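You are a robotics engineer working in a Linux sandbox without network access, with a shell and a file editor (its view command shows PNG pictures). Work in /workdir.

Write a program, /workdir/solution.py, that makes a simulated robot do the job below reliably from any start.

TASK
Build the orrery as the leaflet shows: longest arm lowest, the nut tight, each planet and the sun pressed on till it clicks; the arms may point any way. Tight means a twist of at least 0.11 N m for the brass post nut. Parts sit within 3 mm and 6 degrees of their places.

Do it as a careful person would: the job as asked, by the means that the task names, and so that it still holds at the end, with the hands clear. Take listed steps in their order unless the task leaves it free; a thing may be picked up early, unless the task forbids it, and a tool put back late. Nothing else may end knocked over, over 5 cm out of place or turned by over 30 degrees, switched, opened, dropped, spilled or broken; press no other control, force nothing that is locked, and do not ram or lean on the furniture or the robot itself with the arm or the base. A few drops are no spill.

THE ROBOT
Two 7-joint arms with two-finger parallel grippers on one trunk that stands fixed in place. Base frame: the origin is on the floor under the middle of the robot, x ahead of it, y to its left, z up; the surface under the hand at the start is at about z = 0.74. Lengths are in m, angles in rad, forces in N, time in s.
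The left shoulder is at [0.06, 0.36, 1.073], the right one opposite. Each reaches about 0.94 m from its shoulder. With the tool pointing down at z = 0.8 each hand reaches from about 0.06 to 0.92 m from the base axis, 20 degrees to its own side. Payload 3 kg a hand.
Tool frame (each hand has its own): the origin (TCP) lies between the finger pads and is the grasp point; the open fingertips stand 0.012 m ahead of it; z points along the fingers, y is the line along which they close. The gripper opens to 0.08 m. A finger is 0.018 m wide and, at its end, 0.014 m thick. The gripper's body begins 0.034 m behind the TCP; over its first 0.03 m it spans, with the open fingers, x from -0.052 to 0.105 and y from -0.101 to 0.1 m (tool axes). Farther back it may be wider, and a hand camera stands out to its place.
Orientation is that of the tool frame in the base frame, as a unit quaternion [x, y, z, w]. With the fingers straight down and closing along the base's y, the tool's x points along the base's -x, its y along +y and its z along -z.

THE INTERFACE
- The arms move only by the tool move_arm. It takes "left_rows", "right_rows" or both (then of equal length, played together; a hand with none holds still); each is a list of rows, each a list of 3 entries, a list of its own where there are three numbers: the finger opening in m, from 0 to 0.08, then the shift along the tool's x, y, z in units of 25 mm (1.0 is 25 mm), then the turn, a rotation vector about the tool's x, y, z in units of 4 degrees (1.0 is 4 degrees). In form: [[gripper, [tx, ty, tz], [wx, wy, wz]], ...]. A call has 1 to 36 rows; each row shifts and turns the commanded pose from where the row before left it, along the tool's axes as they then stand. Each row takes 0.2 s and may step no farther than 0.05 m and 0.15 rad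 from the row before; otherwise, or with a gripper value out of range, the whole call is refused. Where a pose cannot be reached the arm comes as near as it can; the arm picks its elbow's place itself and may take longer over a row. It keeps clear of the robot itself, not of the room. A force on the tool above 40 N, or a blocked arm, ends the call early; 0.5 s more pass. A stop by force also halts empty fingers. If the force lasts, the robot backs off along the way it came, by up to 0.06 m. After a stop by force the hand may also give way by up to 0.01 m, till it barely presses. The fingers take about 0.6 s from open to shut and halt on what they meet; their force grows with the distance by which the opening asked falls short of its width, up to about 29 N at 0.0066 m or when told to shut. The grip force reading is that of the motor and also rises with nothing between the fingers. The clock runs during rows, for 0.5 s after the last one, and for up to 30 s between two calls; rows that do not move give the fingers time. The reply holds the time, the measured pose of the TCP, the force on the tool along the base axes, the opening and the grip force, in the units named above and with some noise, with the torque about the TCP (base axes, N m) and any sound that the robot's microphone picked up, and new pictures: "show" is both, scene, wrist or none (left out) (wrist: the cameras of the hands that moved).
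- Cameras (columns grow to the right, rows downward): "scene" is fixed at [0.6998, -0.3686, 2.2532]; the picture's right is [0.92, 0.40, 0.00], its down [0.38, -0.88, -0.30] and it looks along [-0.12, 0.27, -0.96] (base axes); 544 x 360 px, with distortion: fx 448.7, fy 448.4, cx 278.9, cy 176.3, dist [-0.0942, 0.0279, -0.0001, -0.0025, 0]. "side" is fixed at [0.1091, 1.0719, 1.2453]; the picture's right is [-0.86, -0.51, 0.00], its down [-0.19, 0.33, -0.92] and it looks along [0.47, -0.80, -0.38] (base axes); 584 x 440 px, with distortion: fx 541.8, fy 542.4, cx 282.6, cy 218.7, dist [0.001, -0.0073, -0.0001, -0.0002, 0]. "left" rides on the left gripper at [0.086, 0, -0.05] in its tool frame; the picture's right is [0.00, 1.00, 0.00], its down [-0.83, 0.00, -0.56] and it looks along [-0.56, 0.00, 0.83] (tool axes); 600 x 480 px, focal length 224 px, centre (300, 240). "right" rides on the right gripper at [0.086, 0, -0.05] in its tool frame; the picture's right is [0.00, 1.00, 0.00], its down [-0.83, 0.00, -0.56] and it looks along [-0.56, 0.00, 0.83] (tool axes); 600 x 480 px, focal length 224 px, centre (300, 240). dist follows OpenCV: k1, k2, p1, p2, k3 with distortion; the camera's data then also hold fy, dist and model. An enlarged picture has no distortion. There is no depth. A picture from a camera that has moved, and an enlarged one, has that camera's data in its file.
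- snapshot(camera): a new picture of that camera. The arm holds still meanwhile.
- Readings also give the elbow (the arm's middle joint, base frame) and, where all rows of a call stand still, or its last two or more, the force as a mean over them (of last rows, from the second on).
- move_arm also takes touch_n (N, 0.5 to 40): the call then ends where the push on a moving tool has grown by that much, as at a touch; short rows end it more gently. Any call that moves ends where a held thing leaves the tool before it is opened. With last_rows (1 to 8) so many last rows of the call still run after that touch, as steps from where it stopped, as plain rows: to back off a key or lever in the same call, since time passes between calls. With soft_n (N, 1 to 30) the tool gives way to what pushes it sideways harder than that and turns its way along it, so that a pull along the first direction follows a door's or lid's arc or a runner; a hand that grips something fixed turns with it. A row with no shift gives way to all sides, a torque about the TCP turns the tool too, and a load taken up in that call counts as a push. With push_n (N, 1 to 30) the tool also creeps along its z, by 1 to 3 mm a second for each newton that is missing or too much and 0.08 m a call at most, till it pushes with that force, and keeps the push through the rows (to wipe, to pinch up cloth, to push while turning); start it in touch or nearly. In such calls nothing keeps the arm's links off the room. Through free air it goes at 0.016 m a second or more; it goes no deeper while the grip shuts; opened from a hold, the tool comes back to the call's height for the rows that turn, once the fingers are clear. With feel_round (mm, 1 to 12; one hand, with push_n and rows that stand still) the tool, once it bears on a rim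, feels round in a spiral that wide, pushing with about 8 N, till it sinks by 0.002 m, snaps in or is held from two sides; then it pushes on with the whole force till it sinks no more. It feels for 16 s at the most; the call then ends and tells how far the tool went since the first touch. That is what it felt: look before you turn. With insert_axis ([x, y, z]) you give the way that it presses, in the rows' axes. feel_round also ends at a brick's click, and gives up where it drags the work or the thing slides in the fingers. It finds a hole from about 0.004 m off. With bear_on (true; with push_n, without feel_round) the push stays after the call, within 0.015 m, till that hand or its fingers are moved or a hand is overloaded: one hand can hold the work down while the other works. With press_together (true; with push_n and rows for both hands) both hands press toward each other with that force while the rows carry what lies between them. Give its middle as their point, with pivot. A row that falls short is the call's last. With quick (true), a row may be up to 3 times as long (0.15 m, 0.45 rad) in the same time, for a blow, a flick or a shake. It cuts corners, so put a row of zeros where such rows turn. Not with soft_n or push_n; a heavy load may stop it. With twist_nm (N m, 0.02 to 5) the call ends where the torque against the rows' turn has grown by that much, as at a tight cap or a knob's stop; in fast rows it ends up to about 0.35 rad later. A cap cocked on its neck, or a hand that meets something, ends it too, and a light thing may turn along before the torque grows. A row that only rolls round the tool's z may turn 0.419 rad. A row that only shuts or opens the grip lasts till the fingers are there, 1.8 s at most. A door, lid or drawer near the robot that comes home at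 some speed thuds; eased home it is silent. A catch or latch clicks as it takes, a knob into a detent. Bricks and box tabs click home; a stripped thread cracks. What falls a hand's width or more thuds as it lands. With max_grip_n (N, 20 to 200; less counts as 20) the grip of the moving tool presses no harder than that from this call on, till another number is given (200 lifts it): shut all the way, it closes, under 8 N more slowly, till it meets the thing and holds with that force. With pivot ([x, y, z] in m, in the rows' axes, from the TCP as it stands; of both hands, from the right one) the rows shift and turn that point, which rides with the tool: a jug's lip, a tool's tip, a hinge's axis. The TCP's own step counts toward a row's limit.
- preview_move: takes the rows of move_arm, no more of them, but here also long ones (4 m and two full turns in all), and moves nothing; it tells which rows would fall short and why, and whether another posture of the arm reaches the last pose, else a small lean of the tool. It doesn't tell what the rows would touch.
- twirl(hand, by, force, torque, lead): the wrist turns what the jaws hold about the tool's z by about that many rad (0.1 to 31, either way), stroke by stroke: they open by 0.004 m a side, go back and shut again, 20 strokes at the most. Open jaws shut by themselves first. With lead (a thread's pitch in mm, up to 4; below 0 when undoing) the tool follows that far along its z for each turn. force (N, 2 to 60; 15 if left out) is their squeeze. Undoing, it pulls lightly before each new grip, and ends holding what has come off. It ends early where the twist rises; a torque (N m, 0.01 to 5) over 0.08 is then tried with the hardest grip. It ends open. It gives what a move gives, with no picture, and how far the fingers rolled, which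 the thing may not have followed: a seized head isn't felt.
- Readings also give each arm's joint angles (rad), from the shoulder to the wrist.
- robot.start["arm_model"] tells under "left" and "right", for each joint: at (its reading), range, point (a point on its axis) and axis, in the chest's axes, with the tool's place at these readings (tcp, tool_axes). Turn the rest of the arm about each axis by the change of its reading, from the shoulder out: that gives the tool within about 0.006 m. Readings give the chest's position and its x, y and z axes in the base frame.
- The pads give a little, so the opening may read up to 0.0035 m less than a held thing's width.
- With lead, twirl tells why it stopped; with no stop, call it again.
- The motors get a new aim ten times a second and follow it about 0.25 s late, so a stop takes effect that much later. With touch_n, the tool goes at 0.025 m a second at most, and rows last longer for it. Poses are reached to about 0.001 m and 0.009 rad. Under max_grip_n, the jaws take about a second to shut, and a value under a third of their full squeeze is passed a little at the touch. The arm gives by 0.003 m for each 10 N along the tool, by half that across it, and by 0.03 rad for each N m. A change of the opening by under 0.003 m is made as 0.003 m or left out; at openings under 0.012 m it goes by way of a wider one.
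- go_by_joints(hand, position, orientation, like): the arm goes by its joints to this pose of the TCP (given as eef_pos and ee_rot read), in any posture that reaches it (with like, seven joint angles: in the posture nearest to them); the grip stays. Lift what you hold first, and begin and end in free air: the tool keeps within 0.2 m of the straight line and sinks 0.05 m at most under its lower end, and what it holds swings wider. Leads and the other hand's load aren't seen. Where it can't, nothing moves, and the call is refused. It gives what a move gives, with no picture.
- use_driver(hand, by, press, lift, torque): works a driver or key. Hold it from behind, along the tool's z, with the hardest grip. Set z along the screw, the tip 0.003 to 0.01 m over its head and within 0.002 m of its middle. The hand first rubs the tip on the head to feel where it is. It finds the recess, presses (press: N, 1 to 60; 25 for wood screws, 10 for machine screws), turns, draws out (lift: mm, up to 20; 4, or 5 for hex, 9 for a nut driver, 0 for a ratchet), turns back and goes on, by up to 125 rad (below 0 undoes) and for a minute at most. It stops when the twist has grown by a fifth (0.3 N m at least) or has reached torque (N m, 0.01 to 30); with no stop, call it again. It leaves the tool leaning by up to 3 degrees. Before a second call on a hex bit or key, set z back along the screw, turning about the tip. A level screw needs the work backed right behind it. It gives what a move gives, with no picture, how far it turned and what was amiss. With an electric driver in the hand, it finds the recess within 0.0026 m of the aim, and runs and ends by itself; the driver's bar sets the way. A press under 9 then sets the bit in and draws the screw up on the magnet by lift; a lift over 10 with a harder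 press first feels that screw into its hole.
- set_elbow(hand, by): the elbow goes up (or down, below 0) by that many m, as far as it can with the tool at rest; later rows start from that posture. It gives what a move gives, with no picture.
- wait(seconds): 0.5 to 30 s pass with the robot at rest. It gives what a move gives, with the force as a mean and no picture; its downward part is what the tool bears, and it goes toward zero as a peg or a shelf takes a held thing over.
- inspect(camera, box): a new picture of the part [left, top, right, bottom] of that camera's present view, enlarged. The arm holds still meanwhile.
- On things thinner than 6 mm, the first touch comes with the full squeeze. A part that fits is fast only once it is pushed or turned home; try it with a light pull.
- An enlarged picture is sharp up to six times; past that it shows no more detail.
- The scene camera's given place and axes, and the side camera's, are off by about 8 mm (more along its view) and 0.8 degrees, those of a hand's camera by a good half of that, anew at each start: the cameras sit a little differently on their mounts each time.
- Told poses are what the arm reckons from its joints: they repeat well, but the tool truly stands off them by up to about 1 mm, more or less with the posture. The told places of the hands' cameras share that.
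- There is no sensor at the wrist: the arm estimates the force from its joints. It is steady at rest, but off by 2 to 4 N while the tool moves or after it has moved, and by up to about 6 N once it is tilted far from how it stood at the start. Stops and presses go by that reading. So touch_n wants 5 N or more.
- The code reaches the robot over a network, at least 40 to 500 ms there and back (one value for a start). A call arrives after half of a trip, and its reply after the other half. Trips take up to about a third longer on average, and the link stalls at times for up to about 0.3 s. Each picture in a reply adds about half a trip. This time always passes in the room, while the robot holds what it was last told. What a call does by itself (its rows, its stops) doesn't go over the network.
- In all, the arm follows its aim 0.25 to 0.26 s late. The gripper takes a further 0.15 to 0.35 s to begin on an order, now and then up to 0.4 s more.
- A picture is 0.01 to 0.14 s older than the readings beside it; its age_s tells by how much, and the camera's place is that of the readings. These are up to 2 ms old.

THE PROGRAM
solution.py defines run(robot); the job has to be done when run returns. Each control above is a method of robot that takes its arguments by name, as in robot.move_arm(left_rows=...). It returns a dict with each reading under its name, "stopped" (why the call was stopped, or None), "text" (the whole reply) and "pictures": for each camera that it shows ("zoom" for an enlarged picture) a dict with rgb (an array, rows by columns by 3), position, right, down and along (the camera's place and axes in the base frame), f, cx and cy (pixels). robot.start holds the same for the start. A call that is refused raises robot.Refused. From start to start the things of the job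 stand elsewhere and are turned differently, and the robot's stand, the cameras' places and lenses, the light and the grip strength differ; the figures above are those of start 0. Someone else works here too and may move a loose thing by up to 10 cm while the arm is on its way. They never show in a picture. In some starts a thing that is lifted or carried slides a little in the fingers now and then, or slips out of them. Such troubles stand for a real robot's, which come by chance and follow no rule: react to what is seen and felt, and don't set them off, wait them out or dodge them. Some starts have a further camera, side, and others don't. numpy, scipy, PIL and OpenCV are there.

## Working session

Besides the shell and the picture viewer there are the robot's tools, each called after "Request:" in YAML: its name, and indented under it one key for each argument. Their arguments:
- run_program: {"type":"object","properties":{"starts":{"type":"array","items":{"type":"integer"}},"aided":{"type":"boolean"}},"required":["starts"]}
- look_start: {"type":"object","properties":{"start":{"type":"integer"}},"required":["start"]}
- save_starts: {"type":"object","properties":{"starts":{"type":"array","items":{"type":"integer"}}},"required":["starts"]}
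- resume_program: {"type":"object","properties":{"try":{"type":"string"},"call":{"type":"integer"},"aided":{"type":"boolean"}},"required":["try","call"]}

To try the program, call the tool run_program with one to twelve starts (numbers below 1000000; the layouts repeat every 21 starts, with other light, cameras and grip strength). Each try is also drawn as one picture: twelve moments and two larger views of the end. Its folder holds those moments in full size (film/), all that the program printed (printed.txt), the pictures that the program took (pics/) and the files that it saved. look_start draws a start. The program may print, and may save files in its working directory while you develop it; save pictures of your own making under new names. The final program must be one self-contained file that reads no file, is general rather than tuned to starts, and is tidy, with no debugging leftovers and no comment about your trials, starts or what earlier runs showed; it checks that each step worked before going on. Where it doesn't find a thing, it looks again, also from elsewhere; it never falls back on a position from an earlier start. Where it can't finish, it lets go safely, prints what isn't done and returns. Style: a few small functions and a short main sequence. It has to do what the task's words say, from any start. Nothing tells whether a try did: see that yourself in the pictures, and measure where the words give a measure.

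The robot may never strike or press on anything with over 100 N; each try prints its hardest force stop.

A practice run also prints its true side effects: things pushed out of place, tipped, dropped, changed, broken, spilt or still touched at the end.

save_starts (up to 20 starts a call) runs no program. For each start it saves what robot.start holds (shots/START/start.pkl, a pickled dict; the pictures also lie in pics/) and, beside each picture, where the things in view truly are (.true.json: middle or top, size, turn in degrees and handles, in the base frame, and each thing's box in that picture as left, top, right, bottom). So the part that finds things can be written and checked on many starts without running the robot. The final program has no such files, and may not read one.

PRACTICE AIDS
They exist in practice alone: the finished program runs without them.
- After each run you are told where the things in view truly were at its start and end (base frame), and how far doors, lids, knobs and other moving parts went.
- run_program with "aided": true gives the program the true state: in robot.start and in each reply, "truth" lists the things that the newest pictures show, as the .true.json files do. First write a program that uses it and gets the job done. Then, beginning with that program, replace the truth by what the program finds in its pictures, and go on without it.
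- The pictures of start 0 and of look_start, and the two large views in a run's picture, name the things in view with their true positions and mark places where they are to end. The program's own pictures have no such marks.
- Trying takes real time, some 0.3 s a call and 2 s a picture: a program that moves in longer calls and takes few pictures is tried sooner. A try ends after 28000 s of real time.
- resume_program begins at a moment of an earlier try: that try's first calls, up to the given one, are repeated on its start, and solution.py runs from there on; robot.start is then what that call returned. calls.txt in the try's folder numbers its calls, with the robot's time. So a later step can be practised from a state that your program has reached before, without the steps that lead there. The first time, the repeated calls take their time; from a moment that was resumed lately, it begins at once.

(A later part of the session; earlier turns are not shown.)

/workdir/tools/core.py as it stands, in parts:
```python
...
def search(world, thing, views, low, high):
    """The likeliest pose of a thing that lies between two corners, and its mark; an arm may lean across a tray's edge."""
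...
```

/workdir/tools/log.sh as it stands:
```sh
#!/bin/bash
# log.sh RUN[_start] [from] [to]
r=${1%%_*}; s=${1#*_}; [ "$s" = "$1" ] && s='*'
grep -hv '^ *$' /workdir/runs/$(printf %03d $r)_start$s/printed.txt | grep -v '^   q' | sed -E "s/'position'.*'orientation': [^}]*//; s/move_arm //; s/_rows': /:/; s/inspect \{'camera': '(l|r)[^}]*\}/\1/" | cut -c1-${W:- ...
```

```bash
cd /workdir && cat src/20_view.py src/40_calib.py
```

```text
# ---------------------------------------------------------------- pictures

class View:
    """A picture of a point with its camera, and the parts of the robot that may hide something in it."""

    def __init__(self, picture, hand, point):
        self.rgb, self.hand, self.point = picture["rgb"], hand, point
        self.blinds = hand.body()[1:] + hand.other.body()
        u, _, vt = np.linalg.svd(np.column_stack([picture[k] for k in ("right", "down", "along")]))
        self.told = pose(picture["position"], u @ vt)
        self.tool = self.told @ inv(pose(CAMERA_AT, CAMERA_AXES))
        self.f, self.scale = picture["f"], picture["f"] / max((point - place(self.told)) @ axis(self.told), 0.05)
        self.centre = np.array([picture["cx"], picture["cy"]]) - 0.5
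        self.remount(hand.mount)

    def remount(self, mount):
        """Corrects the camera's told pose by a shift and a turn in its own axes."""
        camera = self.told @ pose(mount[:3], turn(mount[3:]))
        self.eye, self.axes = place(camera), axes(camera)
        return self

    @cached_property
    def tone(self):
        return np.sqrt(cv2.GaussianBlur(self.rgb.astype(np.float32), (0, 0), 0.7) + 4)

    @cached_property
    def shades(self):
        """For each pixel the three figures of COLOURS."""
        red, green, blue = np.moveaxis(np.log(cv2.GaussianBlur(self.rgb.astype(np.float32), (0, 0), 0.8) + 2), 2, 0)
        a, b, light = red - green - self.hand.cast[0], blue - green - self.hand.cast[1], (red + green + blue) / 3
        ground = np.any([np.hypot(a - COLOURS[k][0], b - COLOURS[k][1]) < 0.045 for k in ("table", "wood")], 0)
        return np.dstack([a, b, light - np.median(light[ground | (ground.mean() < 0.05)])]).astype(np.float32)

    def likeness(self, colours):
        """How like one of the colours each pixel is, from 0 to 1; a paler or deeper shade still counts."""
        total = 0
        for a, b, light, spread in (COLOURS[name] for name in colours.split()):
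            depth, (x, y) = np.hypot(a, b), unit(np.array([a + 1e-6, b]))
            scales = np.array([[0.012 + 0.21 * depth], [0.02 + 0.06 * depth], [spread]])
            matrix = np.array([[x, y, 0, -depth], [-y, x, 0, 0], [0, 0, 1, -light]]) / scales
            total += np.exp(-0.5 * (cv2.transform(self.shades, matrix) ** 2).sum(2))
        return np.minimum(total, 1)

    def uncovered(self, things):
        """1 for the pixels that none of the things takes up; the robot counts only before the picture's point."""
        mask, far = np.ones(self.rgb.shape[:2], np.float32), norm(self.point - self.eye) + 0.01
        for thing in things:
            for solid in thing.solids:
                points = carried(thing.pose, np.concatenate(solid.edges(carried(inv(thing.pose), self.eye))))
                points = points[(points - self.eye) @ self.axes[:, 2] > 0.035]
                if len(points) and (thing not in self.blinds or norm(points - self.eye, axis=1).min() < far):
                    hull = cv2.convexHull(np.round(self.pixel(points)).astype(np.int32))
                    cv2.fillConvexPoly(mask, hull, 0)
        return cv2.erode(mask, np.ones((5, 5)))

    def pixel(self, points):
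        v = (points - self.eye) @ self.axes
        return self.centre + self.f * v[..., :2] / np.maximum(v[..., 2:], 1e-3)

    def ray(self, pixels):
        d = (np.asarray(pixels, float) - self.centre) / self.f
        return unit(np.concatenate([d, np.ones_like(d[..., :1])], -1) @ self.axes.T)

    def on_level(self, pixels, z):
        d = self.ray(pixels)
        return self.eye + d * (z - self.eye[2]) / d[..., 2:]

    def inside(self, pixels, margin=3):
        return ((pixels > margin) & (pixels < np.array(self.rgb.shape[1::-1]) - 1 - margin)).all(-1)


def sample(image, pixels):
    """The image's values at the pixels, 0 outside it."""
    count = pixels.size // 2
    rows = np.resize(pixels.astype(np.float32), (count // 256 + 1, 256, 2))
    values = cv2.remap(image, rows, None, cv2.INTER_LINEAR).reshape((-1,) + image.shape[2:])
    return values[:count].reshape(pixels.shape[:-1] + image.shape[2:])


def soften(image, sigma):
    shrink = max(1, int(sigma / 3))
    small = cv2.resize(image, None, fx=1 / shrink, fy=1 / shrink, interpolation=cv2.INTER_AREA)
    return cv2.resize(cv2.GaussianBlur(small, (0, 0), sigma / shrink), image.shape[::-1])


def edge_profiles(view, curve, reach, bright_line=False):
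    """Looks across a curve: its pixels, its normals, the steps along these and how strong an edge each step shows."""
    pixels = view.pixel(curve)
    along = unit(np.gradient(pixels, axis=0) + 1e-9)
    across = along[:, ::-1] * [1, -1]
    steps = np.arange(-reach - 2, reach + 2.1, 0.5)
    probes = pixels[:, None] + steps[:, None] * across[:, None]
    tones = sum(sample(view.tone, probes + k * along[:, None]) for k in (-1.5, 0, 1.5)) / 3
    if bright_line:
        return pixels, across, steps[4:-4], (2 * tones[:, 4:-4] - tones[:, :-8] - tones[:, 8:])[..., :2].sum(-1)
    return pixels, across, steps[2:-2], norm(tones[:, 4:] - tones[:, :-4], axis=-1)


def nearest_edges(view, curve, reach, bright_line):
    """The edges that lie best beside a curve: their pixels, their normals and their strengths."""
    pixels, across, steps, strength = edge_profiles(view, curve, reach, bright_line)
    before, here, after = strength[:, :-2], strength[:, 1:-1], strength[:, 2:]
    peaks = here * ((here >= before) & (here > after)) * np.exp(-0.5 * (steps[1:-1] / reach) ** 2)
    best = np.arange(len(pixels)), peaks.argmax(1)
    a, b, c = before[best], here[best], after[best]
    offset = steps[1:-1][best[1]] + 0.25 * np.clip((a - c) / np.minimum(a - 2 * b + c, -1e-6), -1, 1)
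    return pixels + offset[:, None] * across, across, np.clip(peaks[best] - 0.2, 0, 1)


def fit_edges(model, guess, spread, reaches, bright_lines=0):
    """Fits model(x), rows of view, curve and weight, to the edges; gives x and the share of matched points."""
    guess, z = np.array(guess, float), np.zeros(len(guess))
    for reach in reaches:
        curves = model(guess + z * spread)
        found = [nearest_edges(view, curve, reach, k < bright_lines) for k, (view, curve, _) in enumerate(curves)]
        edges, normals, strengths = (np.concatenate(column) for column in zip(*found))
        weights = np.concatenate([weight * view.inside(view.pixel(curve), reach + 4) for view, curve, weight in curves])

        def misses(z):
            pixels = np.concatenate([view.pixel(curve) for view, curve, _ in model(guess + z * spread)])
            return ((pixels - edges) * normals).sum(1)

        miss, step = misses(z), np.zeros(len(z))
        slope = np.column_stack([(misses(z + e * 1e-3) - miss) / 1e-3 for e in np.eye(len(z))])
        for k in range(8):
            left = miss + slope @ step
            w = weights * strengths / (1 + (left / max(0.5, 0.5 * reach * 0.7 ** k)) ** 2)
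            step -= np.linalg.solve(slope.T @ (slope * w[:, None]) + np.eye(len(z)), slope.T @ (w * left) + z + step)
        z = z + step
    return guess + z * spread, float(np.average(np.minimum(2 * strengths, 1) * (abs(left) < 1.3), weights=weights + 1e-9))


# ---------------------------------------------------------------- the cameras' mounts

def dial_rings(view, centre):
    return [(view, circle(centre, UP, radius), 1) for radius in DIAL_RINGS]


def find_dial(view, guess, reach):
    """The dial's middle as one picture shows it within reach of the guess, and how well its gold rings match."""
    glow, best = view.tone[..., :2].sum(-1), guess
    glow = np.minimum(soften(glow, 0.0011 * view.scale) - soften(glow, 0.003 * view.scale), 0.7)
    for across in (np.arange(-reach, reach, 0.002), np.arange(-0.008, 0.0081, 0.001)):
        rings = np.concatenate([curve for _, curve, _ in dial_rings(view, best)])[::2]
        layers = [np.column_stack(grid(across, across, [up])) for up in np.arange(-0.012, 0.0121, 0.004)]
        scores = [sample(glow, view.pixel(rings + shifts[:, None])).mean(1) for shifts in layers]
        best = best + np.concatenate(layers)[np.argmax(scores)]
    centre, match = fit_edges(lambda x: dial_rings(view, x), best, 0.003, (4, 3, 2), 2)
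    return centre, match * view.inside(view.pixel(rings)).mean()


def pad_edges(view, width):
    """The edges of the finger pads that the hand's own camera sees."""
    x, back, tip, edges = 0.0086, -0.0054, 0.0099, []
    for side in (1, -1):
        near, far, rim = side * (width / 2 + np.array([0.002, 0.0075, 0.0092]))
        edges += [([x, rim, back + 0.001], [x, rim, tip - 0.001]), ([x, near, tip], [x, far, tip]),
                  ([-x, near, back], [-x, far, back])]
    return [(view, carried(view.tool, np.linspace(*ends, 16)), 1) for ends in edges]


def calibrate(hand, stand):
    """Finds how the hand's camera sits on its mount, from the dial and from its own fingers."""
    dial, seen, fingers = carried(stand.pose, DIAL_HEIGHT * UP), [], []
    hand.mount = np.zeros(6)
    hand.other.park()
    for yaw, elevation in ((60, 70), (0, 60), (-60, 45), (-110, 70), (-165, 80), (-30, 80), (-90, 55), (30, 55)):
        if len(seen) < 5:
            hand.face(dial, elevation, 0.29, yaw=yaw * hand.sign)
            view = hand.look(dial, 0.24)
            centre, match = find_dial(view, dial, 0.04)
            if match > 0.6:
                seen.append((view, centre))
    if len(seen) < 4:
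        raise Failed("the stand's dial is not in view")
    for opening in (0.02, 0.07):
        hand.grip(opening)
        fingers.append((hand.look(place(hand.pose), opening + 0.05), hand.width))

    def rings(x):
        return [ring for view, _ in seen for ring in dial_rings(view.remount(x[:6]), x[6:])]

    def rings_and_pads(x):
        return rings(x) + [edge for view, width in fingers for edge in pad_edges(view.remount(x[:6]), width)]

    equations = np.vstack([np.hstack([-axes(view.told), np.eye(3)[:, :2]]) for view, _ in seen])
    x = np.linalg.lstsq(equations, np.concatenate([centre - dial[2] * UP for _, centre in seen]), rcond=None)[0]
    spread = np.array([0.005] * 3 + [0.01] * 3 + [0.003] * 2 + [0.0003])
    x, _ = fit_edges(rings, [*x[:3], 0, 0, 0, *x[3:], dial[2]], spread, (6, 4, 3), 2 * len(seen))
    x, match = fit_edges(rings_and_pads, x, spread, (16, 10, 6, 3, 2), 2 * len(seen))
    if match < 0.7:
        raise Failed(f"the {hand.side} camera could not be calibrated")
    hand.mount, stand.pose = x[:6], pose([*x[6:8], TABLE_Z])
```

```bash
cd /workdir && cat src/45_finding.py
```

```text
# ---------------------------------------------------------------- finding things in pictures

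class Evidence:
    """What some pictures show of a thing's colours, where no known thing covers them."""

    def __init__(self, thing, views, known=()):
        self.views, self.masks = views, [view.uncovered([*view.blinds, *known]) for view in views]
        self.probes = [(*solid.probes(), solid.colour) for solid in thing.solids if solid.colour]
        self.maps = [[[soften(like, blur * view.scale) for _, blur in spots]
                      for view, mask in zip(views, self.masks) for like in [mask * view.likeness(colours)]]
                     for spots, _, colours in self.probes]

    def score(self, poses, count=None):
        """How well the colours of the thing's solids, or of its first ones, show at each pose.

        As glare can wash a colour out, a picture that shows it counts more than one that does not."""
        scores = []
        for (spots, _, _), maps in zip(self.probes[:count], self.maps):
            inner, outer = (carried(poses, points) for points, _ in spots)
            shown, seen = 0, 0.25
            for view, mask, (here, around) in zip(self.views, self.masks, maps):
                pixels = view.pixel(inner)
                stands_out = sample(here, pixels) - sample(around, view.pixel(outer))
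                weight = sample(mask, pixels) * (1 + 3 * np.maximum(stands_out, 0))
                shown, seen = shown + weight * stands_out, seen + weight
            scores.append(np.sqrt(np.maximum((shown / seen).mean(1) + 0.02, 0)))
        return np.average(scores, 0, [weight for _, weight, _ in self.probes[:count]])

    def climb(self, poses, about, shift, twist):
        """Shakes each pose about a point of the thing, ever less, and keeps the best; gives them best first."""
        random = np.random.default_rng(0)
        for size in (1, 1, 0.6, 0.6, 0.35, 0.35, 0.2, 0.1):
            x = random.normal(size=(len(poses), 150, 6)) * np.repeat([shift, np.radians(twist)], 3) * size
            x[:, 0], x[:, 1:75, :3] = 0, 0
            trials = nudged(poses[:, None], x * random.integers(0, 2, x.shape), about)
            scores = self.score(trials.reshape(-1, 4, 4)).reshape(len(poses), -1)
            poses = trials[np.arange(len(poses)), scores.argmax(1)]
        return poses[np.argsort(-scores.max(1))]


@dataclass
class Patch:
    """The piece of a thing within the span round a point of it; the spread, in mm and degrees, tells how sure its pose is."""
    thing: Thing
    about: np.ndarray
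    span: float = 1.0
    spread: tuple = (3, 3, 3, 5, 5, 5)

    def outline(self, view, others):
        """Its edges in the thing's frame, with weights for what shows of them."""
        T, curves = self.thing.pose, []
        for curve in (c for solid in self.thing.solids for c in solid.edges(carried(inv(T), view.eye))):
            pixels = view.pixel(carried(T, curve))
            weight = np.minimum(norm(np.gradient(pixels, axis=0), axis=1) / 3, 1) * view.inside(pixels)
            curves.append((curve, weight * (norm(curve - self.about, axis=1) < self.span)))
        points, weights = (np.concatenate(column) for column in zip(*curves))
        some = np.flatnonzero(weights)
        if len(some):
            weights[some] *= in_sight(view.eye, carried(T, points[some]), [self.thing, *view.blinds, *others])
        parts = np.split(weights, np.cumsum([len(curve) for curve, _ in curves])[:-1])
        return [(curve, weight) for (curve, _), weight in zip(curves, parts) if weight.any()]


def best_shift(patch, views, others):
    """The patch's pose after the shift that brings most of its outline onto edges, be they faint or strong; and how much."""
    T, steps = patch.thing.pose, np.linspace(-2, 2, 21)
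    units = np.column_stack(grid(steps, steps, steps))
    shifts, middle = units * patch.spread[:3] / 1000 @ axes(T).T, carried(T, patch.about)
    scores = -0.01 * (units ** 2).sum(1)
    for view in views:
        moves, curves = view.pixel(middle + shifts) - view.pixel(middle), patch.outline(view, others)
        reach, table = int(abs(moves).max()) + 2, 0
        if not curves or reach > 100:
            continue
        moved = np.column_stack(grid(*[np.arange(-reach, reach + 1)] * 2))[:, ::-1]
        for curve, weight in curves:
            _, across, offsets, strength = edge_profiles(view, carried(T, curve), 1.5 * reach)
            index = np.round(2 * (moved @ across.T - offsets[0])).astype(int)
            table += np.tanh(strength)[np.arange(len(curve)), index] @ weight / (20 + sum(w.sum() for _, w in curves))
        table = table.reshape(2 * reach + 1, -1).astype(np.float32)
        scores += sample(np.maximum(table, cv2.dilate(table, np.ones((5, 5))) - 0.03), moves + reach)
    return shifted(T, shifts[scores.argmax()]), scores.max()


def locate(patch, views, others, deep=0):
    """The patch's pose after its best shift, tried from that many steps to and fro along the first camera's ray."""
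    ray, fits = unit(carried(patch.thing.pose, patch.about) - views[0].eye), []
    for step in range(-deep, deep + 1):
        moved = patch.thing.at(shifted(patch.thing.pose, 0.003 * step * ray))
        T, score = best_shift(replace(patch, thing=moved), views, others)
        fits.append((score - 0.015 * abs(step), T))
    return max(fits, key=lambda fit: fit[0])[1]


def register(patch, views, others, former):
    """Finds the patch in each of two pictures and shifts the second camera till they agree; gives the share that matches.

    It is looked for where both pictures show it best, where it was last seen and at a former pose."""
    told, fits = views[1].eye, []
    for start in (locate(patch, views, others), patch.thing.pose, former):
        views[1].eye, trial = told, replace(patch, thing=patch.thing.at(start))
        found = [locate(trial, [view], others) for view in views]
        first, second = (carried(T, patch.about) for T in found)
        rays = unit(np.array([first - views[0].eye, told - second]))
        along = np.linalg.solve(rays @ rays.T + np.diag([0.1, 0]), rays @ (second - first))
        trial.thing.pose, views[1].eye = shifted(found[0], along[0] * rays[0]), told + first - second + along @ rays
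        (T,), match = refine([trial], views, others, 0.0005, play=0.001)
        fits.append((match - 10 * norm(views[1].eye - told), match, T, views[1].eye))
    _, match, patch.thing.pose, views[1].eye = max(fits, key=lambda fit: fit[0])
    return match


def refine(patches, views, others=(), slack=0.002, play=None):
    """The poses at which the patches' edges, looked for within the slack, fit the pictures; and the share that matches.

    Each later camera may shift a little to agree with the first; given more play for that, it stays shifted."""
    curves = [(k, view, *edge) for k, patch in enumerate(patches) for view in views for edge in patch.outline(view, others)]
    if not curves:
        return [patch.thing.pose for patch in patches], 0.0
    _, *later = dict.fromkeys(view for _, view, _, _ in curves)

    def poses(x):
        return [nudged(patch.thing.pose, x[6 * k:6 * k + 6], patch.about) for k, patch in enumerate(patches)]

    def shifts(x):
        return dict(zip(later, x[6 * len(patches):].reshape(-1, 3)))

    def model(x):
        T, shift = poses(x), shifts(x)
        return [(view, carried(T[k], curve) - shift.get(view, 0), weight) for k, view, curve, weight in curves]

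    units = [np.repeat([0.001, 0 if patch.thing.kind == "sun" else np.radians(1)], 3) for patch in patches]
    spread = np.append(np.multiply(units, [patch.spread for patch in patches]), [play or 0.0004] * 3 * len(later))
    reaches = np.round(np.geomspace(np.clip(slack * max(view.scale for view in views), 4, 24), 2, 4))
    x, match = fit_edges(model, 0 * spread, spread, reaches)
    for view, shift in shifts(x).items():
        view.eye = view.eye + shift * bool(play)
    return poses(x), match


def rests(thing):
    """The ways in which the thing can lie, each with the height of its origin."""
    if thing.kind == "arm":
        leans = spin([0, 88, -88], [1, 0, 0])
    elif thing.kind == "planet":
        r = thing.solids[0].half[0]
        leans = spin([0, 51, 122] if thing.name == "saturn" else [4 + np.degrees(np.arccos(r / (r + PEG_LENGTH)))], [0, 1, 0])
    else:
        leans = spin([0, 90] if thing.kind == "nut" else [0], [0, 1, 0])
    return [(R, (thing.beads[:, 3] - thing.beads[:, :3] @ R[2]).max()) for R in leans]


def peaks(points, values, count, apart):
    """Where the values are highest, no two nearer than apart."""
    values, found = values.copy(), []
    while len(found) < count and values.max() > -1:
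        found.append(values.argmax())
        values[norm((points - points[found[-1]]).reshape(len(points), -1), axis=1) < apart] = -1
    return found


def polish(patch, views, evidence, others, slack=0.002):
    """The patch's pose fitted to the edges, and its mark, up to about 1."""
    for reach in (slack, slack / 2):
        (patch.thing.pose,), match = refine([patch], views, others, reach)
    return patch.thing.pose, 0.5 * match + 0.7 * evidence.score(patch.thing.pose[None])[0]


def best_fit(thing, views, evidence, seeds, about, others):
    """Works groups of seed poses up by colours, an arm's also by hub and bar alone, then by edges; gives the winner and its mark."""
    ends = np.array([thing.solids[0].centre, thing.solids[-1].centre])
    seeds = [group[peaks(carried(group, ends) * [[1], [0.3]], evidence.score(group, count), 12 // len(seeds), 0.012)]
             for group in seeds for count in ((None, 2) if thing.kind == "arm" else (None,))]
    twist = 0 if thing.kind == "sun" else 9
    poses = [*evidence.climb(np.concatenate(seeds), about, 0.003, twist)[:5], *[T for group in seeds for T in group[:2]]]
    fits = [polish(Patch(thing.at(T), about), views, evidence, others) for T in poses]
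    return max(((T, mark * thing.allows(carried(T, ends[0]))) for T, mark in fits), key=lambda fit: fit[1])


def search(world, thing, views, low, high):
    """The likeliest pose of a thing that lies between two corners, and its mark; an arm may lean across a tray's edge."""
    known = world.covers(thing) + world.props[2:3]
    yaws, leans = grid(np.arange(0, 360, 2), [0, -11, 6]) if thing.kind == "arm" else grid(np.arange(0, 360, 15), [0])
    evidence, anchor = Evidence(thing, views, known), thing.solids[0].centre
    ground, seeds = np.column_stack(grid(*[np.arange(a, b, 0.004) for a, b in zip(low[:2], high[:2])], [0])), []
    ground[:, 2] = world.floor(ground)
    for R, height in rests(thing):
        spots = ground + (height + R[2] @ anchor) * UP
        values = np.where(thing.allows(spots), evidence.score(pose(spots - R @ anchor, R), 1), -1)
        turns = spin(yaws) @ spin(leans, [0, 1, 0]) @ R
        seeds.append(pose(spots[peaks(spots, values, 40, 0.014)][:, None] - turns @ anchor, turns).reshape(-1, 4, 4))
    seeds += [] if thing.pose is None else [thing.pose[None]]
    return best_fit(thing, views, evidence, seeds, anchor, known)


def edge_maps(view, mask):
    """How much of an edge each pixel shows across each of eight directions, the maps one below the other."""
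    tone, pixels = cv2.GaussianBlur(view.tone, (0, 0), 0.00025 * view.scale), np.indices(mask.shape)[::-1].transpose(1, 2, 0)
    steps = 0.0005 * view.scale * toward(90 + 22.5 * np.arange(8))[:, :2]
    rises = [norm(sample(tone, pixels + step) - sample(tone, pixels - step), axis=-1) for step in steps]
    return np.vstack([(np.tanh(rise / 2) - 0.4) * mask * view.inside(pixels, 6) for rise in rises]).astype(np.float32)


def peg_scores(planet, ways, shifts, view, others):
    """How well the planet's edges and its peg's brass show in the picture, for each shift and each way of its axis."""
    centre, radius, eye = place(planet.pose), planet.solids[0].half[0], unit(view.eye - place(planet.pose))
    mask = view.uncovered([*view.blinds, *[thing for thing in others if thing.kind in ("arm", "nut")]])
    brass, edges = (soften(view.likeness(BRASS), 0.0009 * view.scale) - 0.35) * mask, edge_maps(view, mask)
    curves = [curve for solid in planet.solids[1:] for curve in solid.edges(toward(0))]
    points, steps = np.concatenate(curves)[::3], np.concatenate([np.gradient(curve, axis=0) for curve in curves])[::3]
    shown = np.array([in_sight(0.15 * R[:, 2], points, [planet.at(np.eye(4))]) for R in spin(np.arange(0, 181, 5), [0, 1, 0])])
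    aside = unit(np.cross(ways, eye))
    poses = pose(centre, np.stack([np.cross(aside, ways), aside, ways], -1))
    pixels = view.pixel(carried(poses, points))
    along = view.pixel(carried(poses, points + steps)) - pixels
    weights = 400 / view.scale * shown[np.round(angle(ways, eye) / 5).astype(int)] * norm(along, axis=-1) * view.inside(pixels)
    pixels[..., 1] += len(mask) * (np.round(heading(along) / 22.5) % 8)
    core = centre - ways[:, None] * (radius + np.append(np.linspace(0.001, PEG_LENGTH - 0.001, 8), PEG_LENGTH + 0.0015))[:, None]
    beside = norm(np.cross(unit(core - view.eye), centre - view.eye), axis=-1) > planet.bounds.half[0] + 0.0005
    core, shares = view.pixel(core), beside * np.append(np.ones(8), -2)
    return np.array([(sample(brass, core + move) * shares).sum(1) + (sample(edges, pixels + move) * weights).sum(1)
                     for move in view.pixel(centre + shifts) - view.pixel(centre)])


def find_peg(planet, views, others, held):
    """The planet's pose and its mark, after trying its peg all round; a held one first in its own hand's picture."""
    k, evidence, fits = np.arange(4000)[:, None], Evidence(planet, views, others), []
    ways = toward(137.508 * k[:, 0]) * np.sqrt(1 - (k / 2000 - 1) ** 2) + (k / 2000 - 1) * UP
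    doubts, steps = np.interp(angle(ways, axis(planet.pose)), [0, 5, 30, 180], [0, 0.05, 0.6, 1]), np.arange(-2, 2.1)
    shifts = grid(steps, np.arange(-6.4, 6.5, 0.8), [0]) if held else grid(steps, steps, steps)
    shifts = np.column_stack(shifts) @ views[0].axes.T / 1000
    scores = sum(peg_scores(planet, ways, shifts, view, others) for view in views[:1 if held else None])
    scores -= doubts + 0.1 * (norm(shifts, axis=1, keepdims=True) / 0.002) ** 2
    best = scores.max(0) - scores.min()
    for k in {*peaks(ways, best, 3, 0.15), *peaks(ways, best, 4, 0.7), doubts.argmin()}:
        turned = swing(axis(planet.pose), ways[k]) @ axes(planet.pose)
        patch = Patch(planet.at(pose(place(planet.pose) + shifts[scores[:, k].argmax()], turned)), np.zeros(3))
        patch.thing.pose = locate(replace(patch, spread=(1, 1, 1)), views, others, 3 * held)
        T, mark = polish(patch, views, evidence, others, 0.001)
        fits.append((mark + 0.02 * best[k], T, mark))
    return max(fits, key=lambda fit: fit[0])[1:]


def find_hole(sun, view):
    """The sun's pose if the picture shows its hole, the one sharp rim on its smooth face; else None."""
    (T,), _ = refine([Patch(sun, np.zeros(3))], [view], slack=0.005)
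    across = np.column_stack(grid(*[np.arange(-64, 65)] * 2, [0]))
    poses = pose(place(T), swing(-UP, unit(view.eye - place(T))) @ turn(np.radians(across[norm(across, axis=1) < 64])))
    light = view.tone.sum(-1)
    sharp = np.tanh(norm(np.gradient(soften(light, 0.0003 * view.scale)), axis=0) * view.scale / 8000)
    rim, around = (sample(sharp, view.pixel(carried(poses, circle(-SUN_FLAT * UP, UP, r)))).mean(1) for r in (0.0031, 0.006))
    return poses[(rim - 0.3 * around).argmax()] if (rim - around).max() > 0.3 else None


def search_prop(thing, views, low, high):
    """The pose of a wide thing that stands about square to the table's edge between two corners, if it shows."""
    evidence = Evidence(thing, views)
    x, y, turned = grid(*[np.arange(a, b, 0.01) for a, b in zip(low, high)], np.arange(-12, 13, 3))
    poses = pose(np.column_stack([x, y, TABLE_Z + 0 * x]), spin(turned))
    for _ in range(2):
        scores = evidence.score(poses)
        x, y, turned = grid(*[np.arange(-0.006, 0.0061, 0.001)] * 2, np.arange(-2, 2.1, 0.5))
        best, poses = poses[scores.argmax()], poses[scores.argmax()] @ pose(np.column_stack([x, y, 0 * x]), spin(turned))
    return best if scores.max() > 0.27 else None
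```

```bash
cd /workdir && cat tools/fk.py tools/dry.py tools/dry0.py tools/mk.py tools/sub.py; cat exp/full.py; ls tries 2>/dev/null | tail -20; ls
```

```text
"""offline world from a saved state with the Fake robot: w=world('49_1',925)"""
from fake import *
import glob
def world(run,call=None,pic=None,verbose=True):
    r,_,s=run.partition('_'); d=pickle.load(open(glob.glob(f'/workdir/runs/{int(r):03d}_start{s}')[0]+'/log.pkl','rb'))
    st=d['states'][call] if call else d['looks'][pic or max(d['looks'])]['state']
    w=World(Fake(int(s)%21,verbose))
    for n,(T,f) in st['parts'].items(): w.parts[n].pose=None if T is None else np.array(T); w.parts[n].fitted=f
    for p,T in zip(w.props,st['props']): p.pose=None if T is None else np.array(T)
    w.corner=np.array(st['corner']); w.room=make_room(*w.corner[:2]); w.unseen=[]; w.d=d
    for h in w.hands: put(h,h.home)
    return w
def put(h,T,width=None):
    q=h.linkage.solve(T[None])[0][0]; v=h.robot.verbose; h.robot.verbose=False
    if width is not None: h.robot.state[h.side+'_gripper_width']=width
    h.read(h.robot.go_by_joints(h.side,place(T).tolist(),Rotation.from_matrix(axes(T)).as_quat().tolist(),q.tolist())); h.aim=h.pose; h.robot.verbose=v
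def at_pic(run,k,verbose=False):
    """the world as it was at picture k, with both arms' postures and loads"""
    w=world(run,pic=k,verbose=verbose); e=w.d['looks'][k]; h=getattr(w,e['side'])
    for g,(q,width) in ((h,e['own']),(h.other,e['other'])):
        T=g.linkage.forward(q[None])[2][0]; g.robot.state[g.side+'_gripper_width']=width; v=g.robot.verbose; g.robot.verbose=False
        g.read(g.robot.go_by_joints(g.side,place(T).tolist(),Rotation.from_matrix(axes(T)).as_quat().tolist(),q.tolist())); g.aim=g.pose; g.opening=width; g.robot.verbose=v
    for side,name,grasp in e['held']:
        g=getattr(w,side); g.held,g.grasp=w.parts[name],grasp; g.held.pose=g.pose@grasp
    return w
def yp(T): R=axes(T); return f"{np.round(place(T),3)} y{heading(np.cross(R[:, 1], UP)):.0f} p{np.degrees(np.arctan2(-R[2, 0], -R[2, 2])):.0f}"
"""dry.py RUN... : plans and travels each step of a finished run with the Fake robot (no pictures)"""
from fk import *
import core
def dry(run):
    w0=world(run,pic=None,verbose=False); states=w0.d['states']; out=[]
    for call in sorted(states):
        w=world(run,call,verbose=False); part=next((w.parts[n] for n in ORDER if not w.parts[n].fitted),None)
        if part is None or part.pose is None: continue
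        t=time.process_time(); stage='pick'; n0=w.robot.n
        try:
            plans=fit_plans(part,0); ch=choose_pick(w,part,plans+[plan_rest])
            if not ch: out.append(part.name+':NOPICK'); continue
            h,T,op=ch; h.grip(op); h.travel(shifted(T,HOVER*UP)); put(h,T,handle(part)[1]); h.held,h.grasp=part,inv(T)@part.pose; put(h,shifted(T,HOVER*UP))
            if part.kind=='sun': h.grasp=pose(place(h.grasp),spin(180,[1,0,0])@spin(20,[0,1,0]))
            stage='plan'; plan=plans[0](w,h,part,h.grasp)
            if not plan:
                out.append(part.name+':relay'); stage='rest'; lay_down(w,h); continue
            goal,hold=plan; above=shifted(goal,(w.joint(part).depth+LEAD_IN)*UP)
            if hold is None:
                stage='above'; h.other.park(); h.travel(above); stage='watch'; h.other.travel_to_one(watchpoints(w,h,part,goal,w.things()))
            else:
                stage='park'; h.park(); stage='rod'; h.other.grip(ROD_OPENING); h.other.travel(shifted(hold,-RETREAT*axis(hold))); stage='above'; h.travel(above)
            put(h,goal); h.let_go(); stage='review'
            w.unseen=[Thing("unseen","unseen",[drum(-1,0.17,0.33)],w.stand.pose)]
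            core.Hand.look=lambda s,p,span: type('V',(),dict(eye=carried(s.pose,CAMERA_AT)))
            look_at(w,carried(w.stand.pose,0.1*UP),0.54,90,0.3); w.unseen=[]; stage='two'
            v=two_looks(w,carried(w.seat(part),part.bounds.centre),2*norm(part.bounds.half)+0.06,25,35)
            out.append(f"{part.name[:3]}{'A'*(part.kind=='arm')} {w.robot.n-n0}c{'' if len(v)==2 else ' ONEVIEW'}")
        except Failed as e: out.append(f'{part.name}:FAIL@{stage} {e}')
    print(run,' | '.join(out),flush=True)
for run in sys.argv[1:]: dry(run)
"""dry0.py RUN... : the moves of take_stock with the Fake robot"""
from fk import *
import core
core.Hand.look=lambda s,p,span: type('V',(),dict(eye=carried(s.pose,CAMERA_AT)))
for run in sys.argv[1:]:
    w0=world(run,pic=None,verbose=False); st=w0.d['states'][min(w0.d['states'])]; w=World(Fake(int(run.split('_')[1])%21)); stage='home'
    try:
        for h in w.hands: h.travel(h.home)
        w.corner=np.array(st['corner']); w.room=make_room(*w.corner[:2]); stage='survey'
        w.unseen.append(Thing("unseen", "unseen", [block([w.corner[0] + 0.43, -1, 0], [2, 2, 1.02])], np.eye(4)))
        n=len(survey(w,0.44)); stage='calib'
        for p,T in zip(w.props,st['props']): p.pose=T
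        w.stand.pose=st['parts']['stand'][0]; dial=carried(w.stand.pose,DIAL_HEIGHT*UP)
        for h in w.hands:
            h.other.park()
            for yaw,el in ((60, 70), (0, 60), (-60, 45), (-110, 70), (-165, 80)): h.face(dial,el,0.29,yaw=yaw*h.sign)
        print(run,'ok',n,w.robot.n,end='; ',flush=True)
    except Failed as e: print(run,'FAIL',stage,e)
"""mk.py [RUN_START CALL] [python lines...]: builds solution.py with exp/full.py, resuming from a saved state."""
import sys,os,pickle,glob,numpy as np
a=sys.argv[1:]; cfg=''
def plain(x):
    if isinstance(x,dict): return {k:plain(v) for k,v in x.items()}
    if isinstance(x,(list,tuple)): return [plain(v) for v in x]
    return x.tolist() if isinstance(x,(np.ndarray,np.generic)) else x
if a and a[0][0].isdigit():
    r,_,s=a[0].partition('_'); d=pickle.load(open(glob.glob(f'/workdir/runs/{int(r):03d}_start{s or "*"}')[0]+'/log.pkl','rb'))
    cfg=f"STATE={plain(d['states'][int(a[1])])!r}; BASE={a[1]}\n"; a=a[2:]
open('/workdir/exp/cur.py','w').write(open('/workdir/exp/full.py').read().replace('#CONFIG',cfg+'\n'.join(a)))
os.system('/workdir/tools/build.sh cur')
def sub(path,old,new):
    path='/workdir/src/'+[f for f in __import__('os').listdir('/workdir/src') if f.startswith(str(path))][0]
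    s=open(path).read(); assert s.count(old)==1,(path,old,s.count(old)); open(path,'w').write(s.replace(old,new))
def between(path,first,after,new):
    path='/workdir/src/'+[f for f in __import__('os').listdir('/workdir/src') if f.startswith(str(path))][0]
    s=open(path).read(); assert s.count(first)==1,(first,s.count(first)); a=s.index(first); b=s.index(after,a+1) if after else len(s); open(path,'w').write(s[:a]+new+s[b:])
def save_state(w):
    return dict(parts={n:(p.pose,p.fitted) for n,p in w.parts.items()},props=[p.pose for p in w.props],corner=w.corner,mount={h.side:h.mount for h in w.hands},cast={h.side:h.cast for h in w.hands})
def load_state(w,d):
    for n,(T,f) in d['parts'].items(): w.parts[n].pose=None if T is None else np.array(T); w.parts[n].fitted=f
    for p,T in zip(w.props,d['props']): p.pose=None if T is None else np.array(T)
    w.corner=np.array(d['corner']); w.room=make_room(*w.corner[:2]); w.unseen=[]
    for h in w.hands: h.mount,h.cast=np.array(d['mount'][h.side]),np.array(d['cast'][h.side])
STATE=None; STEPS=ORDER; BASE=0; EACH=480
LAST={}
def spy(name,tell):
    f=globals()[name]
    def g(*a,**k):
        r=f(*a,**k); tell(r,*a,**k); return r
    globals()[name]=g
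def mm(v,n=1): return np.round(1000*np.asarray(v),n)
def tell_watch(r,w,h,afresh=False):
    _,m,l=offset(w,h.held); print('miss' if not afresh else 'miss*',mm(m-w.joint(h.held).depth*UP,2),round(l,1),'w%.2f'%LAST['match'],mm(w.skew) if afresh else '')
def tell_seat(r,w,p):
    _,m,l=offset(w,p); print('seated','%.4f'%r,mm(m),round(l,1),'w%.2f'%LAST['match'])
spy('refine',lambda r,*a,**k:LAST.update(match=r[1])); spy('search',lambda r,*a,**k:LAST.update(mark=r[1]))
spy('find_both',lambda r,*a:print('base %.2f'%r)); spy('watch',tell_watch); spy('height_over_seat',tell_seat)
spy('find_held',lambda r,p,*a:print('held',round(angle(axis(r),axis(p.pose)),1),mm(place(r)-place(p.pose))))
spy('look_closely',lambda r,w,p:print('close',p.name,r,'%.2f'%LAST['mark'],np.round(place(p.pose),3),round(angle(axis(p.pose),UP))))
spy('review',lambda r,w:print('dial',np.round(place(w.stand.pose)[:2],4),[round(heading(p.pose[:3,0])) for p in w.parts.values() if p.kind=='arm' and p.fitted]))
spy('find_hole',lambda r,*a:print('hole',r is not None)); spy('lay_down',lambda r,*a:print('LAID'))
spy('nudge',lambda r,w,p:print('NUDGED',p.name))
_put_on=put_on
def put_on(w,h,goal,hold):
    if h.held.kind=='planet' and hold is None: print('SOLO')
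    return _put_on(w,h,goal,hold)
#CONFIG
def go(robot):
    w=World(robot); robot.n=BASE; states={}; looks={}
    look=Hand.look
    def keep(h,point,span):
        v=look(h,point,span); looks[robot.pic]=dict(side=h.side,own=(h.joints,h.width),other=(h.other.joints,h.other.width),depth=v.f/v.scale,point=point,state=save_state(w),held=[(k.side,k.held.name,k.grasp) for k in w.hands if k.held]); return v
    Hand.look=keep
    try:
        if STATE: load_state(w,STATE)
        else: prepare(w); print('STOCK missing',[n for n,p in w.parts.items() if p.pose is None])
        for name in STEPS:
            if w.parts[name].fitted: continue
            states[robot.n]=save_state(w); print('STEP',name,'at call',robot.n); robot.limit=robot.n+EACH+150*(name==ORDER[0])
            build(w,w.parts[name])
        states[robot.n]=save_state(w); print('DONE at call',robot.n); robot.limit=1e9; withdraw(w)
    finally:
        import resource; print('RSS',resource.getrusage(0).ru_maxrss//1024,'CPU',round(_time.process_time()))
        pickle.dump(dict(states=states,looks=looks,start={k:v for k,v in robot.start.items() if k!='pictures'},truth=robot.truth),open('log.pkl','wb'))
__pycache__
exp
old_exp
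old_src
pics
runs
shots
solution.py
src
start0
tools
view
```

```bash
cd /workdir && ls runs | grep 064 && cat tools/presses.py tools/story.sh tools/span.sh tools/rp.py && for s in 48 67 26 61 70 55 65; do echo == $s; python3 tools/presses.py 64_$s 2>&1 | cut -c1-200; done
```

```text
064_start26
064_start48
064_start50
064_start55
064_start61
064_start62
064_start63
064_start64
064_start65
064_start67
064_start70
064_start87
"""presses.py RUN [regex]: force profile of each press: lean, last miss, then (sunk mm: Fz)"""
import sys,re,glob
for d in sorted(glob.glob(f'/workdir/runs/{int(sys.argv[1]):03d}_start*')):
    step=None; rows=[]; miss=''; n=0
    for l in open(d+'/printed.txt'):
        if l.startswith('STEP'): step=l[5:].split(' at ')[0]
        if not step or 'arm' in step or step in('nut','ring'): continue
        m=re.match(r"#(\d+) t=\d+ ([LR]) move +\[([^]]*)\] y(\S+) p(\S+) F \[([^]]*)\]",l)
        if l.startswith('miss'): miss=re.sub(r' +',' ',l[5:].strip()); rows=[]; n+=1
        elif m and miss:
            rows.append((m[2],[float(x) for x in m[3].split(',')],[int(x) for x in m[6].split(',')],m[5]))
        if ('snap' in l or 'not click' in l) and rows:
            rows=[r for r in rows if r[0]==rows[0][0] and r[1][2]<rows[0][1][2]+0.002]
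            print(d.split('start')[1],step,n,miss,'p'+rows[0][3],' '.join(f"{1000*(rows[0][1][2]-r[1][2]):.0f}:{r[2][2]-rows[0][2][2]}" for r in rows[1:]),'SNAP' if 'snap' in l else 'NO'); rows=[]; miss=''; n=0
#!/bin/bash
# story.sh RUN_START : steps, setbacks, sounds and stops only
W=360 /workdir/tools/log.sh $1 | sed -E "s/\['stops so far[^]]*\]//; s/, 'stops so far[^']*'//" | grep -v " twir " | grep "^STEP\|^Trying\|^SOLO\|^NUDGED\|^LAID\|^STOCK\|^FAILED\|^CRASH\|^DONE\|^RSS\|heard\|stopped\|REFUSED" | grep -v "heard: snap'" | sed -E "s/^#([0-9]+).* ([LR]) (go_b|move|twir).*\[.(heard: [a-z, ]*|stopped).*/@\1\2 \4/; s/^STEP (.*) at call /|\1 /; s/Trying again: /!/; s/heard: //; s/^#([0-9]+) REFUSED.*/@\1 refused/; s/ the / /g; s/!the /!/; s/ in fingers//" | uniq -c | sed -E 's/^ *1 //; s/^ *([0-9]+) /\1x /' | tr '\n' ' '; echo
#!/bin/bash
# span.sh RUN from to : compact log between two call numbers (with pic numbers)
W=260 /workdir/tools/log.sh $1 | awk -v a=$2 -v b=$3 '/^#[0-9]/{n=substr($1,2)+0} n>=a&&n<=b' | sed -E "s/\{.touch_n.: ([0-9]+)\}/T\1/; s/ t=[0-9]+//; s/  +/ /g; s/, /,/g; s/\b0\.([0-9]{3})[0-9]?/.\1/g; s/ go_b/ go/; s/ move / /; s/ F \[[^]]*\]//; s/REFUSED.*/REFUSED/; s/^#[0-9]+ (pic[0-9]+) (.).*/\1\2/; s/Trying again: /!/; s/ w [0-9.]+//" | cut -c1-${C:-110} | tr '\n' ';' | sed 's/ ;/;/g'; echo
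"""replay: R=Replay('39_1'); w=R.world(pic); v=R.view(w,pic)"""
from sv import *
class Replay:
    def __init__(s,run):
        s.run=run; s.d=pickle.load(open(rundir(run)+'/log.pkl','rb')); s.files=[f for f in pics(run) if f.endswith('zoom.png')]; s.truth=s.d['truth']; s.files=s.files[-max(s.d['looks']):]
    def world(s,k):
        w=World(Stub(s.d['start'])); e=s.d['looks'][k]; d=e['state']
        for n,(T,f) in d['parts'].items(): w.parts[n].pose=None if T is None else np.array(T); w.parts[n].fitted=f
        for p,T in zip(w.props,d['props']): p.pose=T
        w.corner=np.array(d['corner']); w.room=make_room(*w.corner[:2]); w.unseen=[]; w.truth=s.truth
        for h in w.hands: h.mount,h.cast=np.array(d['mount'][h.side]),np.array(d['cast'][h.side])
        for side,name,grasp in e['held']:
            h=getattr(w,side); h.held,h.grasp=w.parts[name],grasp
        s.pose(w,k); return w
    def pose(s,w,k):
        e=s.d['looks'][k]; h=getattr(w,e['side']); (h.joints,h.width),(h.other.joints,h.other.width)=e['own'],e['other']
        for g in w.hands: g.pose=g.aim=g.linkage.forward(g.joints[None])[2][0]
        return h
    def view(s,w,k):
        h=s.pose(w,k); v=View(picture(s.files[k-1]),h,s.d['looks'][k]['point']); h.pose=h.aim=v.tool; return v
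def show(ims,cols,scale=1,labels=None): montage(ims,cols,'/workdir/view/a.png',scale,labels=labels)
== 48
== 67
== 26
== 61
== 70
== 55
== 65
```

```bash
cd /workdir && python3 tools/presses.py 64 > /tmp/p64.txt; python3 tools/presses.py 56 > /tmp/p56.txt; grep -c SNAP /tmp/p64.txt /tmp/p56.txt; grep NO /tmp/p64.txt /tmp/p56.txt | cut -c6-170; echo; grep SNAP /tmp/p64.txt | awk 'NR%4==0' | cut -c1-150
```

```text
/tmp/p64.txt:83
/tmp/p56.txt:83
p64.txt:26 venus 10 [-0.43 -0.07 2.21] 0.5 w0.72 [ 1.4 -0.2 2.1] p87 1:2 2:3 3:5 3:7 4:8 5:10 6:10 7:12 7:14 7:15 7:17 8:20 8:22 NO
p64.txt:48 mars 8 [-0.16 0.36 2.49] 0.7 w0.77 p59 1:1 2:3 3:5 3:6 5:8 5:10 6:12 6:13 7:17 7:19 7:21 NO
p64.txt:48 mars 5 [ 0.19 -0.28 2.27] 0.2 w0.80 p59 1:2 2:3 3:4 3:5 4:7 5:9 5:12 6:13 6:17 6:19 7:21 7:23 7:26 NO
p64.txt:48 mars 8 [0.08 0.29 2.46] 0.1 w0.74 p59 1:1 2:3 2:5 3:6 4:8 5:10 5:12 5:14 6:17 6:19 7:22 7:24 7:26 8:29 NO
p64.txt:55 jupiter 4 [ 0.01 -0.18 2.12] 0.7 w0.80 p44 0:2 1:4 1:7 2:8 3:10 4:12 5:14 5:16 6:18 6:19 NO
p64.txt:61 neptune 9 [0.12 0.09 2.43] 0.4 w0.81 p53 2:1 3:3 3:5 4:8 4:10 5:14 6:17 6:20 7:22 NO
p64.txt:61 neptune 5 [0.25 0.11 1.79] 0.6 w0.82 p52 1:2 2:4 3:5 4:7 5:10 5:13 5:16 6:18 7:22 7:24 8:26 NO
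p64.txt:61 neptune 11 [ 0.02 -0.32 2.18] 0.4 w0.81 p54 1:1 2:3 3:4 4:7 4:9 5:13 5:15 6:19 6:20 7:23 7:26 8:27 10:29 NO
p64.txt:65 jupiter 5 [-0.28 -0.07 2.4 ] 0.3 w0.73 p47 1:3 1:6 2:7 3:10 3:12 4:14 4:18 5:19 NO
p64.txt:67 earth 9 [-0.09 -0.5 1.85] 0.2 w0.74 p57 2:1 2:4 3:4 4:6 5:7 6:9 6:11 7:14 7:16 8:19 8:21 8:23 NO
p64.txt:67 earth 4 [0.15 0.25 2.86] 0.7 w0.82 p55 1:3 3:3 3:4 5:7 5:8 5:10 6:13 6:15 6:19 7:22 7:24 7:26 NO
p64.txt:67 mercury 2 [0.01 0.21 2.34] 0.5 w0.69 p41 1:1 2:2 2:4 4:5 4:6 5:8 5:9 5:12 6:14 6:15 6:17 6:20 NO
p64.txt:70 earth 7 [-0.13 -0.22 2.13] 0.1 w0.77 p41 1:2 2:3 3:4 4:5 5:5 6:7 6:9 6:11 7:14 7:16 8:18 8:20 NO
p56.txt:15 jupiter 7 [-0.06 0.46 2.67] 0.6 w0.84 p33 1:2 2:4 2:7 3:8 3:10 5:11 5:13 6:16 7:18 7:20 NO
p56.txt:15 jupiter 3 [0.21 0.1 1.83] 0.5 w0.88 p31 1:2 2:3 2:7 2:8 4:10 4:11 5:12 6:13 6:15 7:18 7:19 8:21 8:24 NO
p56.txt:18 earth 6 [-0.25 -0.03 2.56] 0.7 w0.80 p43 0:0 2:0 3:3 4:4 5:5 5:9 6:12 6:12 7:17 8:18 8:21 8:26 9:29 10:32 NO
p56.txt:42 neptune 7 [-0.13 -0.2 2.61] 0.6 w0.67 p47 1:4 1:6 2:9 2:12 3:15 4:17 5:17 6:18 7:17 9:17 10:16 12:16 13:16 16:13 18:11 19:11 22:8 24:7 NO
p56.txt:45 saturn 6 [0.03 0.19 2.05] 0.2 w0.82 p34 0:1 2:3 2:5 3:9 3:11 4:11 5:12 5:13 6:15 7:19 NO

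48 sun 5 [ 0.01 -0.19 2.45] 0.4 w0.82 p18 1:1 2:3 3:5 4:7 4:9 5:12 5:13 5:16 6:18 6:21 8:20 10:19 SNAP
48 mercury 3 [ 0.29 -0.14 2.38] 0.1 w0.71 p39 1:0 3:3 3:5 4:5 5:6 6:9 8:8 8:7 10:10 SNAP
50 earth 7 [0.21 0.28 2.19] 0.5 w0.81 p23 1:1 3:3 3:3 5:4 6:4 7:4 SNAP
55 sun 3 [-0.23 0. 2.47] 0.2 w0.83 p21 1:1 2:3 3:4 3:6 4:8 5:9 6:12 6:14 6:15 7:17 10:12 SNAP
55 mercury 10 [-0.16 -0.15 1.95] 0.2 w0.69 p42 2:2 2:3 3:4 4:5 6:5 7:5 9:5 SNAP
55 jupiter 5 [-0.24 -0.33 2.31] 0.3 w0.81 p48 1:2 2:3 3:6 4:6 4:10 5:12 6:15 7:17 7:19 7:22 9:21 11:23 SNAP
61 venus 4 [ 0.17 -0.08 2.48] 0.3 w0.78 p32 1:1 2:3 3:4 4:7 4:7 5:8 7:8 9:8 SNAP
61 saturn 4 [-0.08 0.26 3.31] 0.3 w0.75 p32 0:1 1:4 2:5 3:6 3:7 4:8 7:7 SNAP
62 earth 4 [-0.28 0.09 2.16] 0.6 w0.82 p36 1:1 2:2 3:4 4:5 5:4 7:3 SNAP
62 uranus 9 [0.21 0.24 2.38] 0.1 w0.78 p41 2:1 3:2 4:4 4:5 6:5 7:5 SNAP
63 mars 10 [0.16 0.13 2.1 ] 0.2 w0.76 p37 1:2 2:4 3:6 4:8 5:9 7:8 8:8 SNAP
63 neptune 8 [-0.29 0.28 2.11] 0.2 w0.81 p41 1:1 2:4 3:3 4:4 6:4 8:4 SNAP
64 sun 2 [-0.02 0.29 2.69] 0.3 w0.76 p21 1:2 2:3 2:7 3:6 4:8 5:10 5:12 5:13 6:15 6:17 6:19 10:17 SNAP
65 earth 8 [-0.06 -0.12 2.09] 0.6 w0.79 p32 1:1 2:3 2:5 4:7 5:8 5:9 6:10 8:8 SNAP
65 uranus 7 [0.28 0.03 2.09] 0.4 w0.76 p42 1:2 2:4 3:6 4:8 5:9 5:11 6:13 9:9 SNAP
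67 mars 5 [ 0.18 -0.1 2. ] 0.6 w0.77 p51 1:2 2:5 2:6 3:6 4:8 7:6 SNAP
67 neptune 6 [-0.13 0.27 2.4 ] 0.4 w0.78 p30 2:2 2:4 3:7 4:7 5:9 5:10 8:6 SNAP
70 earth 9 [-0.26 -0.18 2.39] 0.3 w0.71 p44 1:1 2:3 3:3 4:5 6:5 7:7 7:9 8:11 8:13 SNAP
70 uranus 6 [ 0.09 -0.28 1.83] 0.2 w0.83 p78 1:1 2:3 3:5 4:6 5:8 6:9 9:6 SNAP
87 mars 9 [ 0.39 -0.18 2.26] 0.3 w0.76 p46 1:1 2:2 3:3 4:4 4:6 5:8 7:7 8:8 SNAP
```

```bash
cd /workdir; cat /tmp/p64.txt /tmp/p56.txt | grep -v " sun " | python3 -c "
import sys,re,collections
t=collections.defaultdict(lambda:[0,0])
for l in sys.stdin:
    p=int(re.search(r' p(-?\d+) ',l)[1]); t[p//5*5]['NO' in l]+=1
print(sorted(t.items()))"
```

```text
[(20, [1, 0]), (25, [9, 0]), (30, [49, 3]), (35, [37, 0]), (40, [33, 4]), (45, [6, 2]), (50, [5, 3]), (55, [1, 5]), (60, [1, 0]), (75, [2, 0]), (85, [0, 1])]
```

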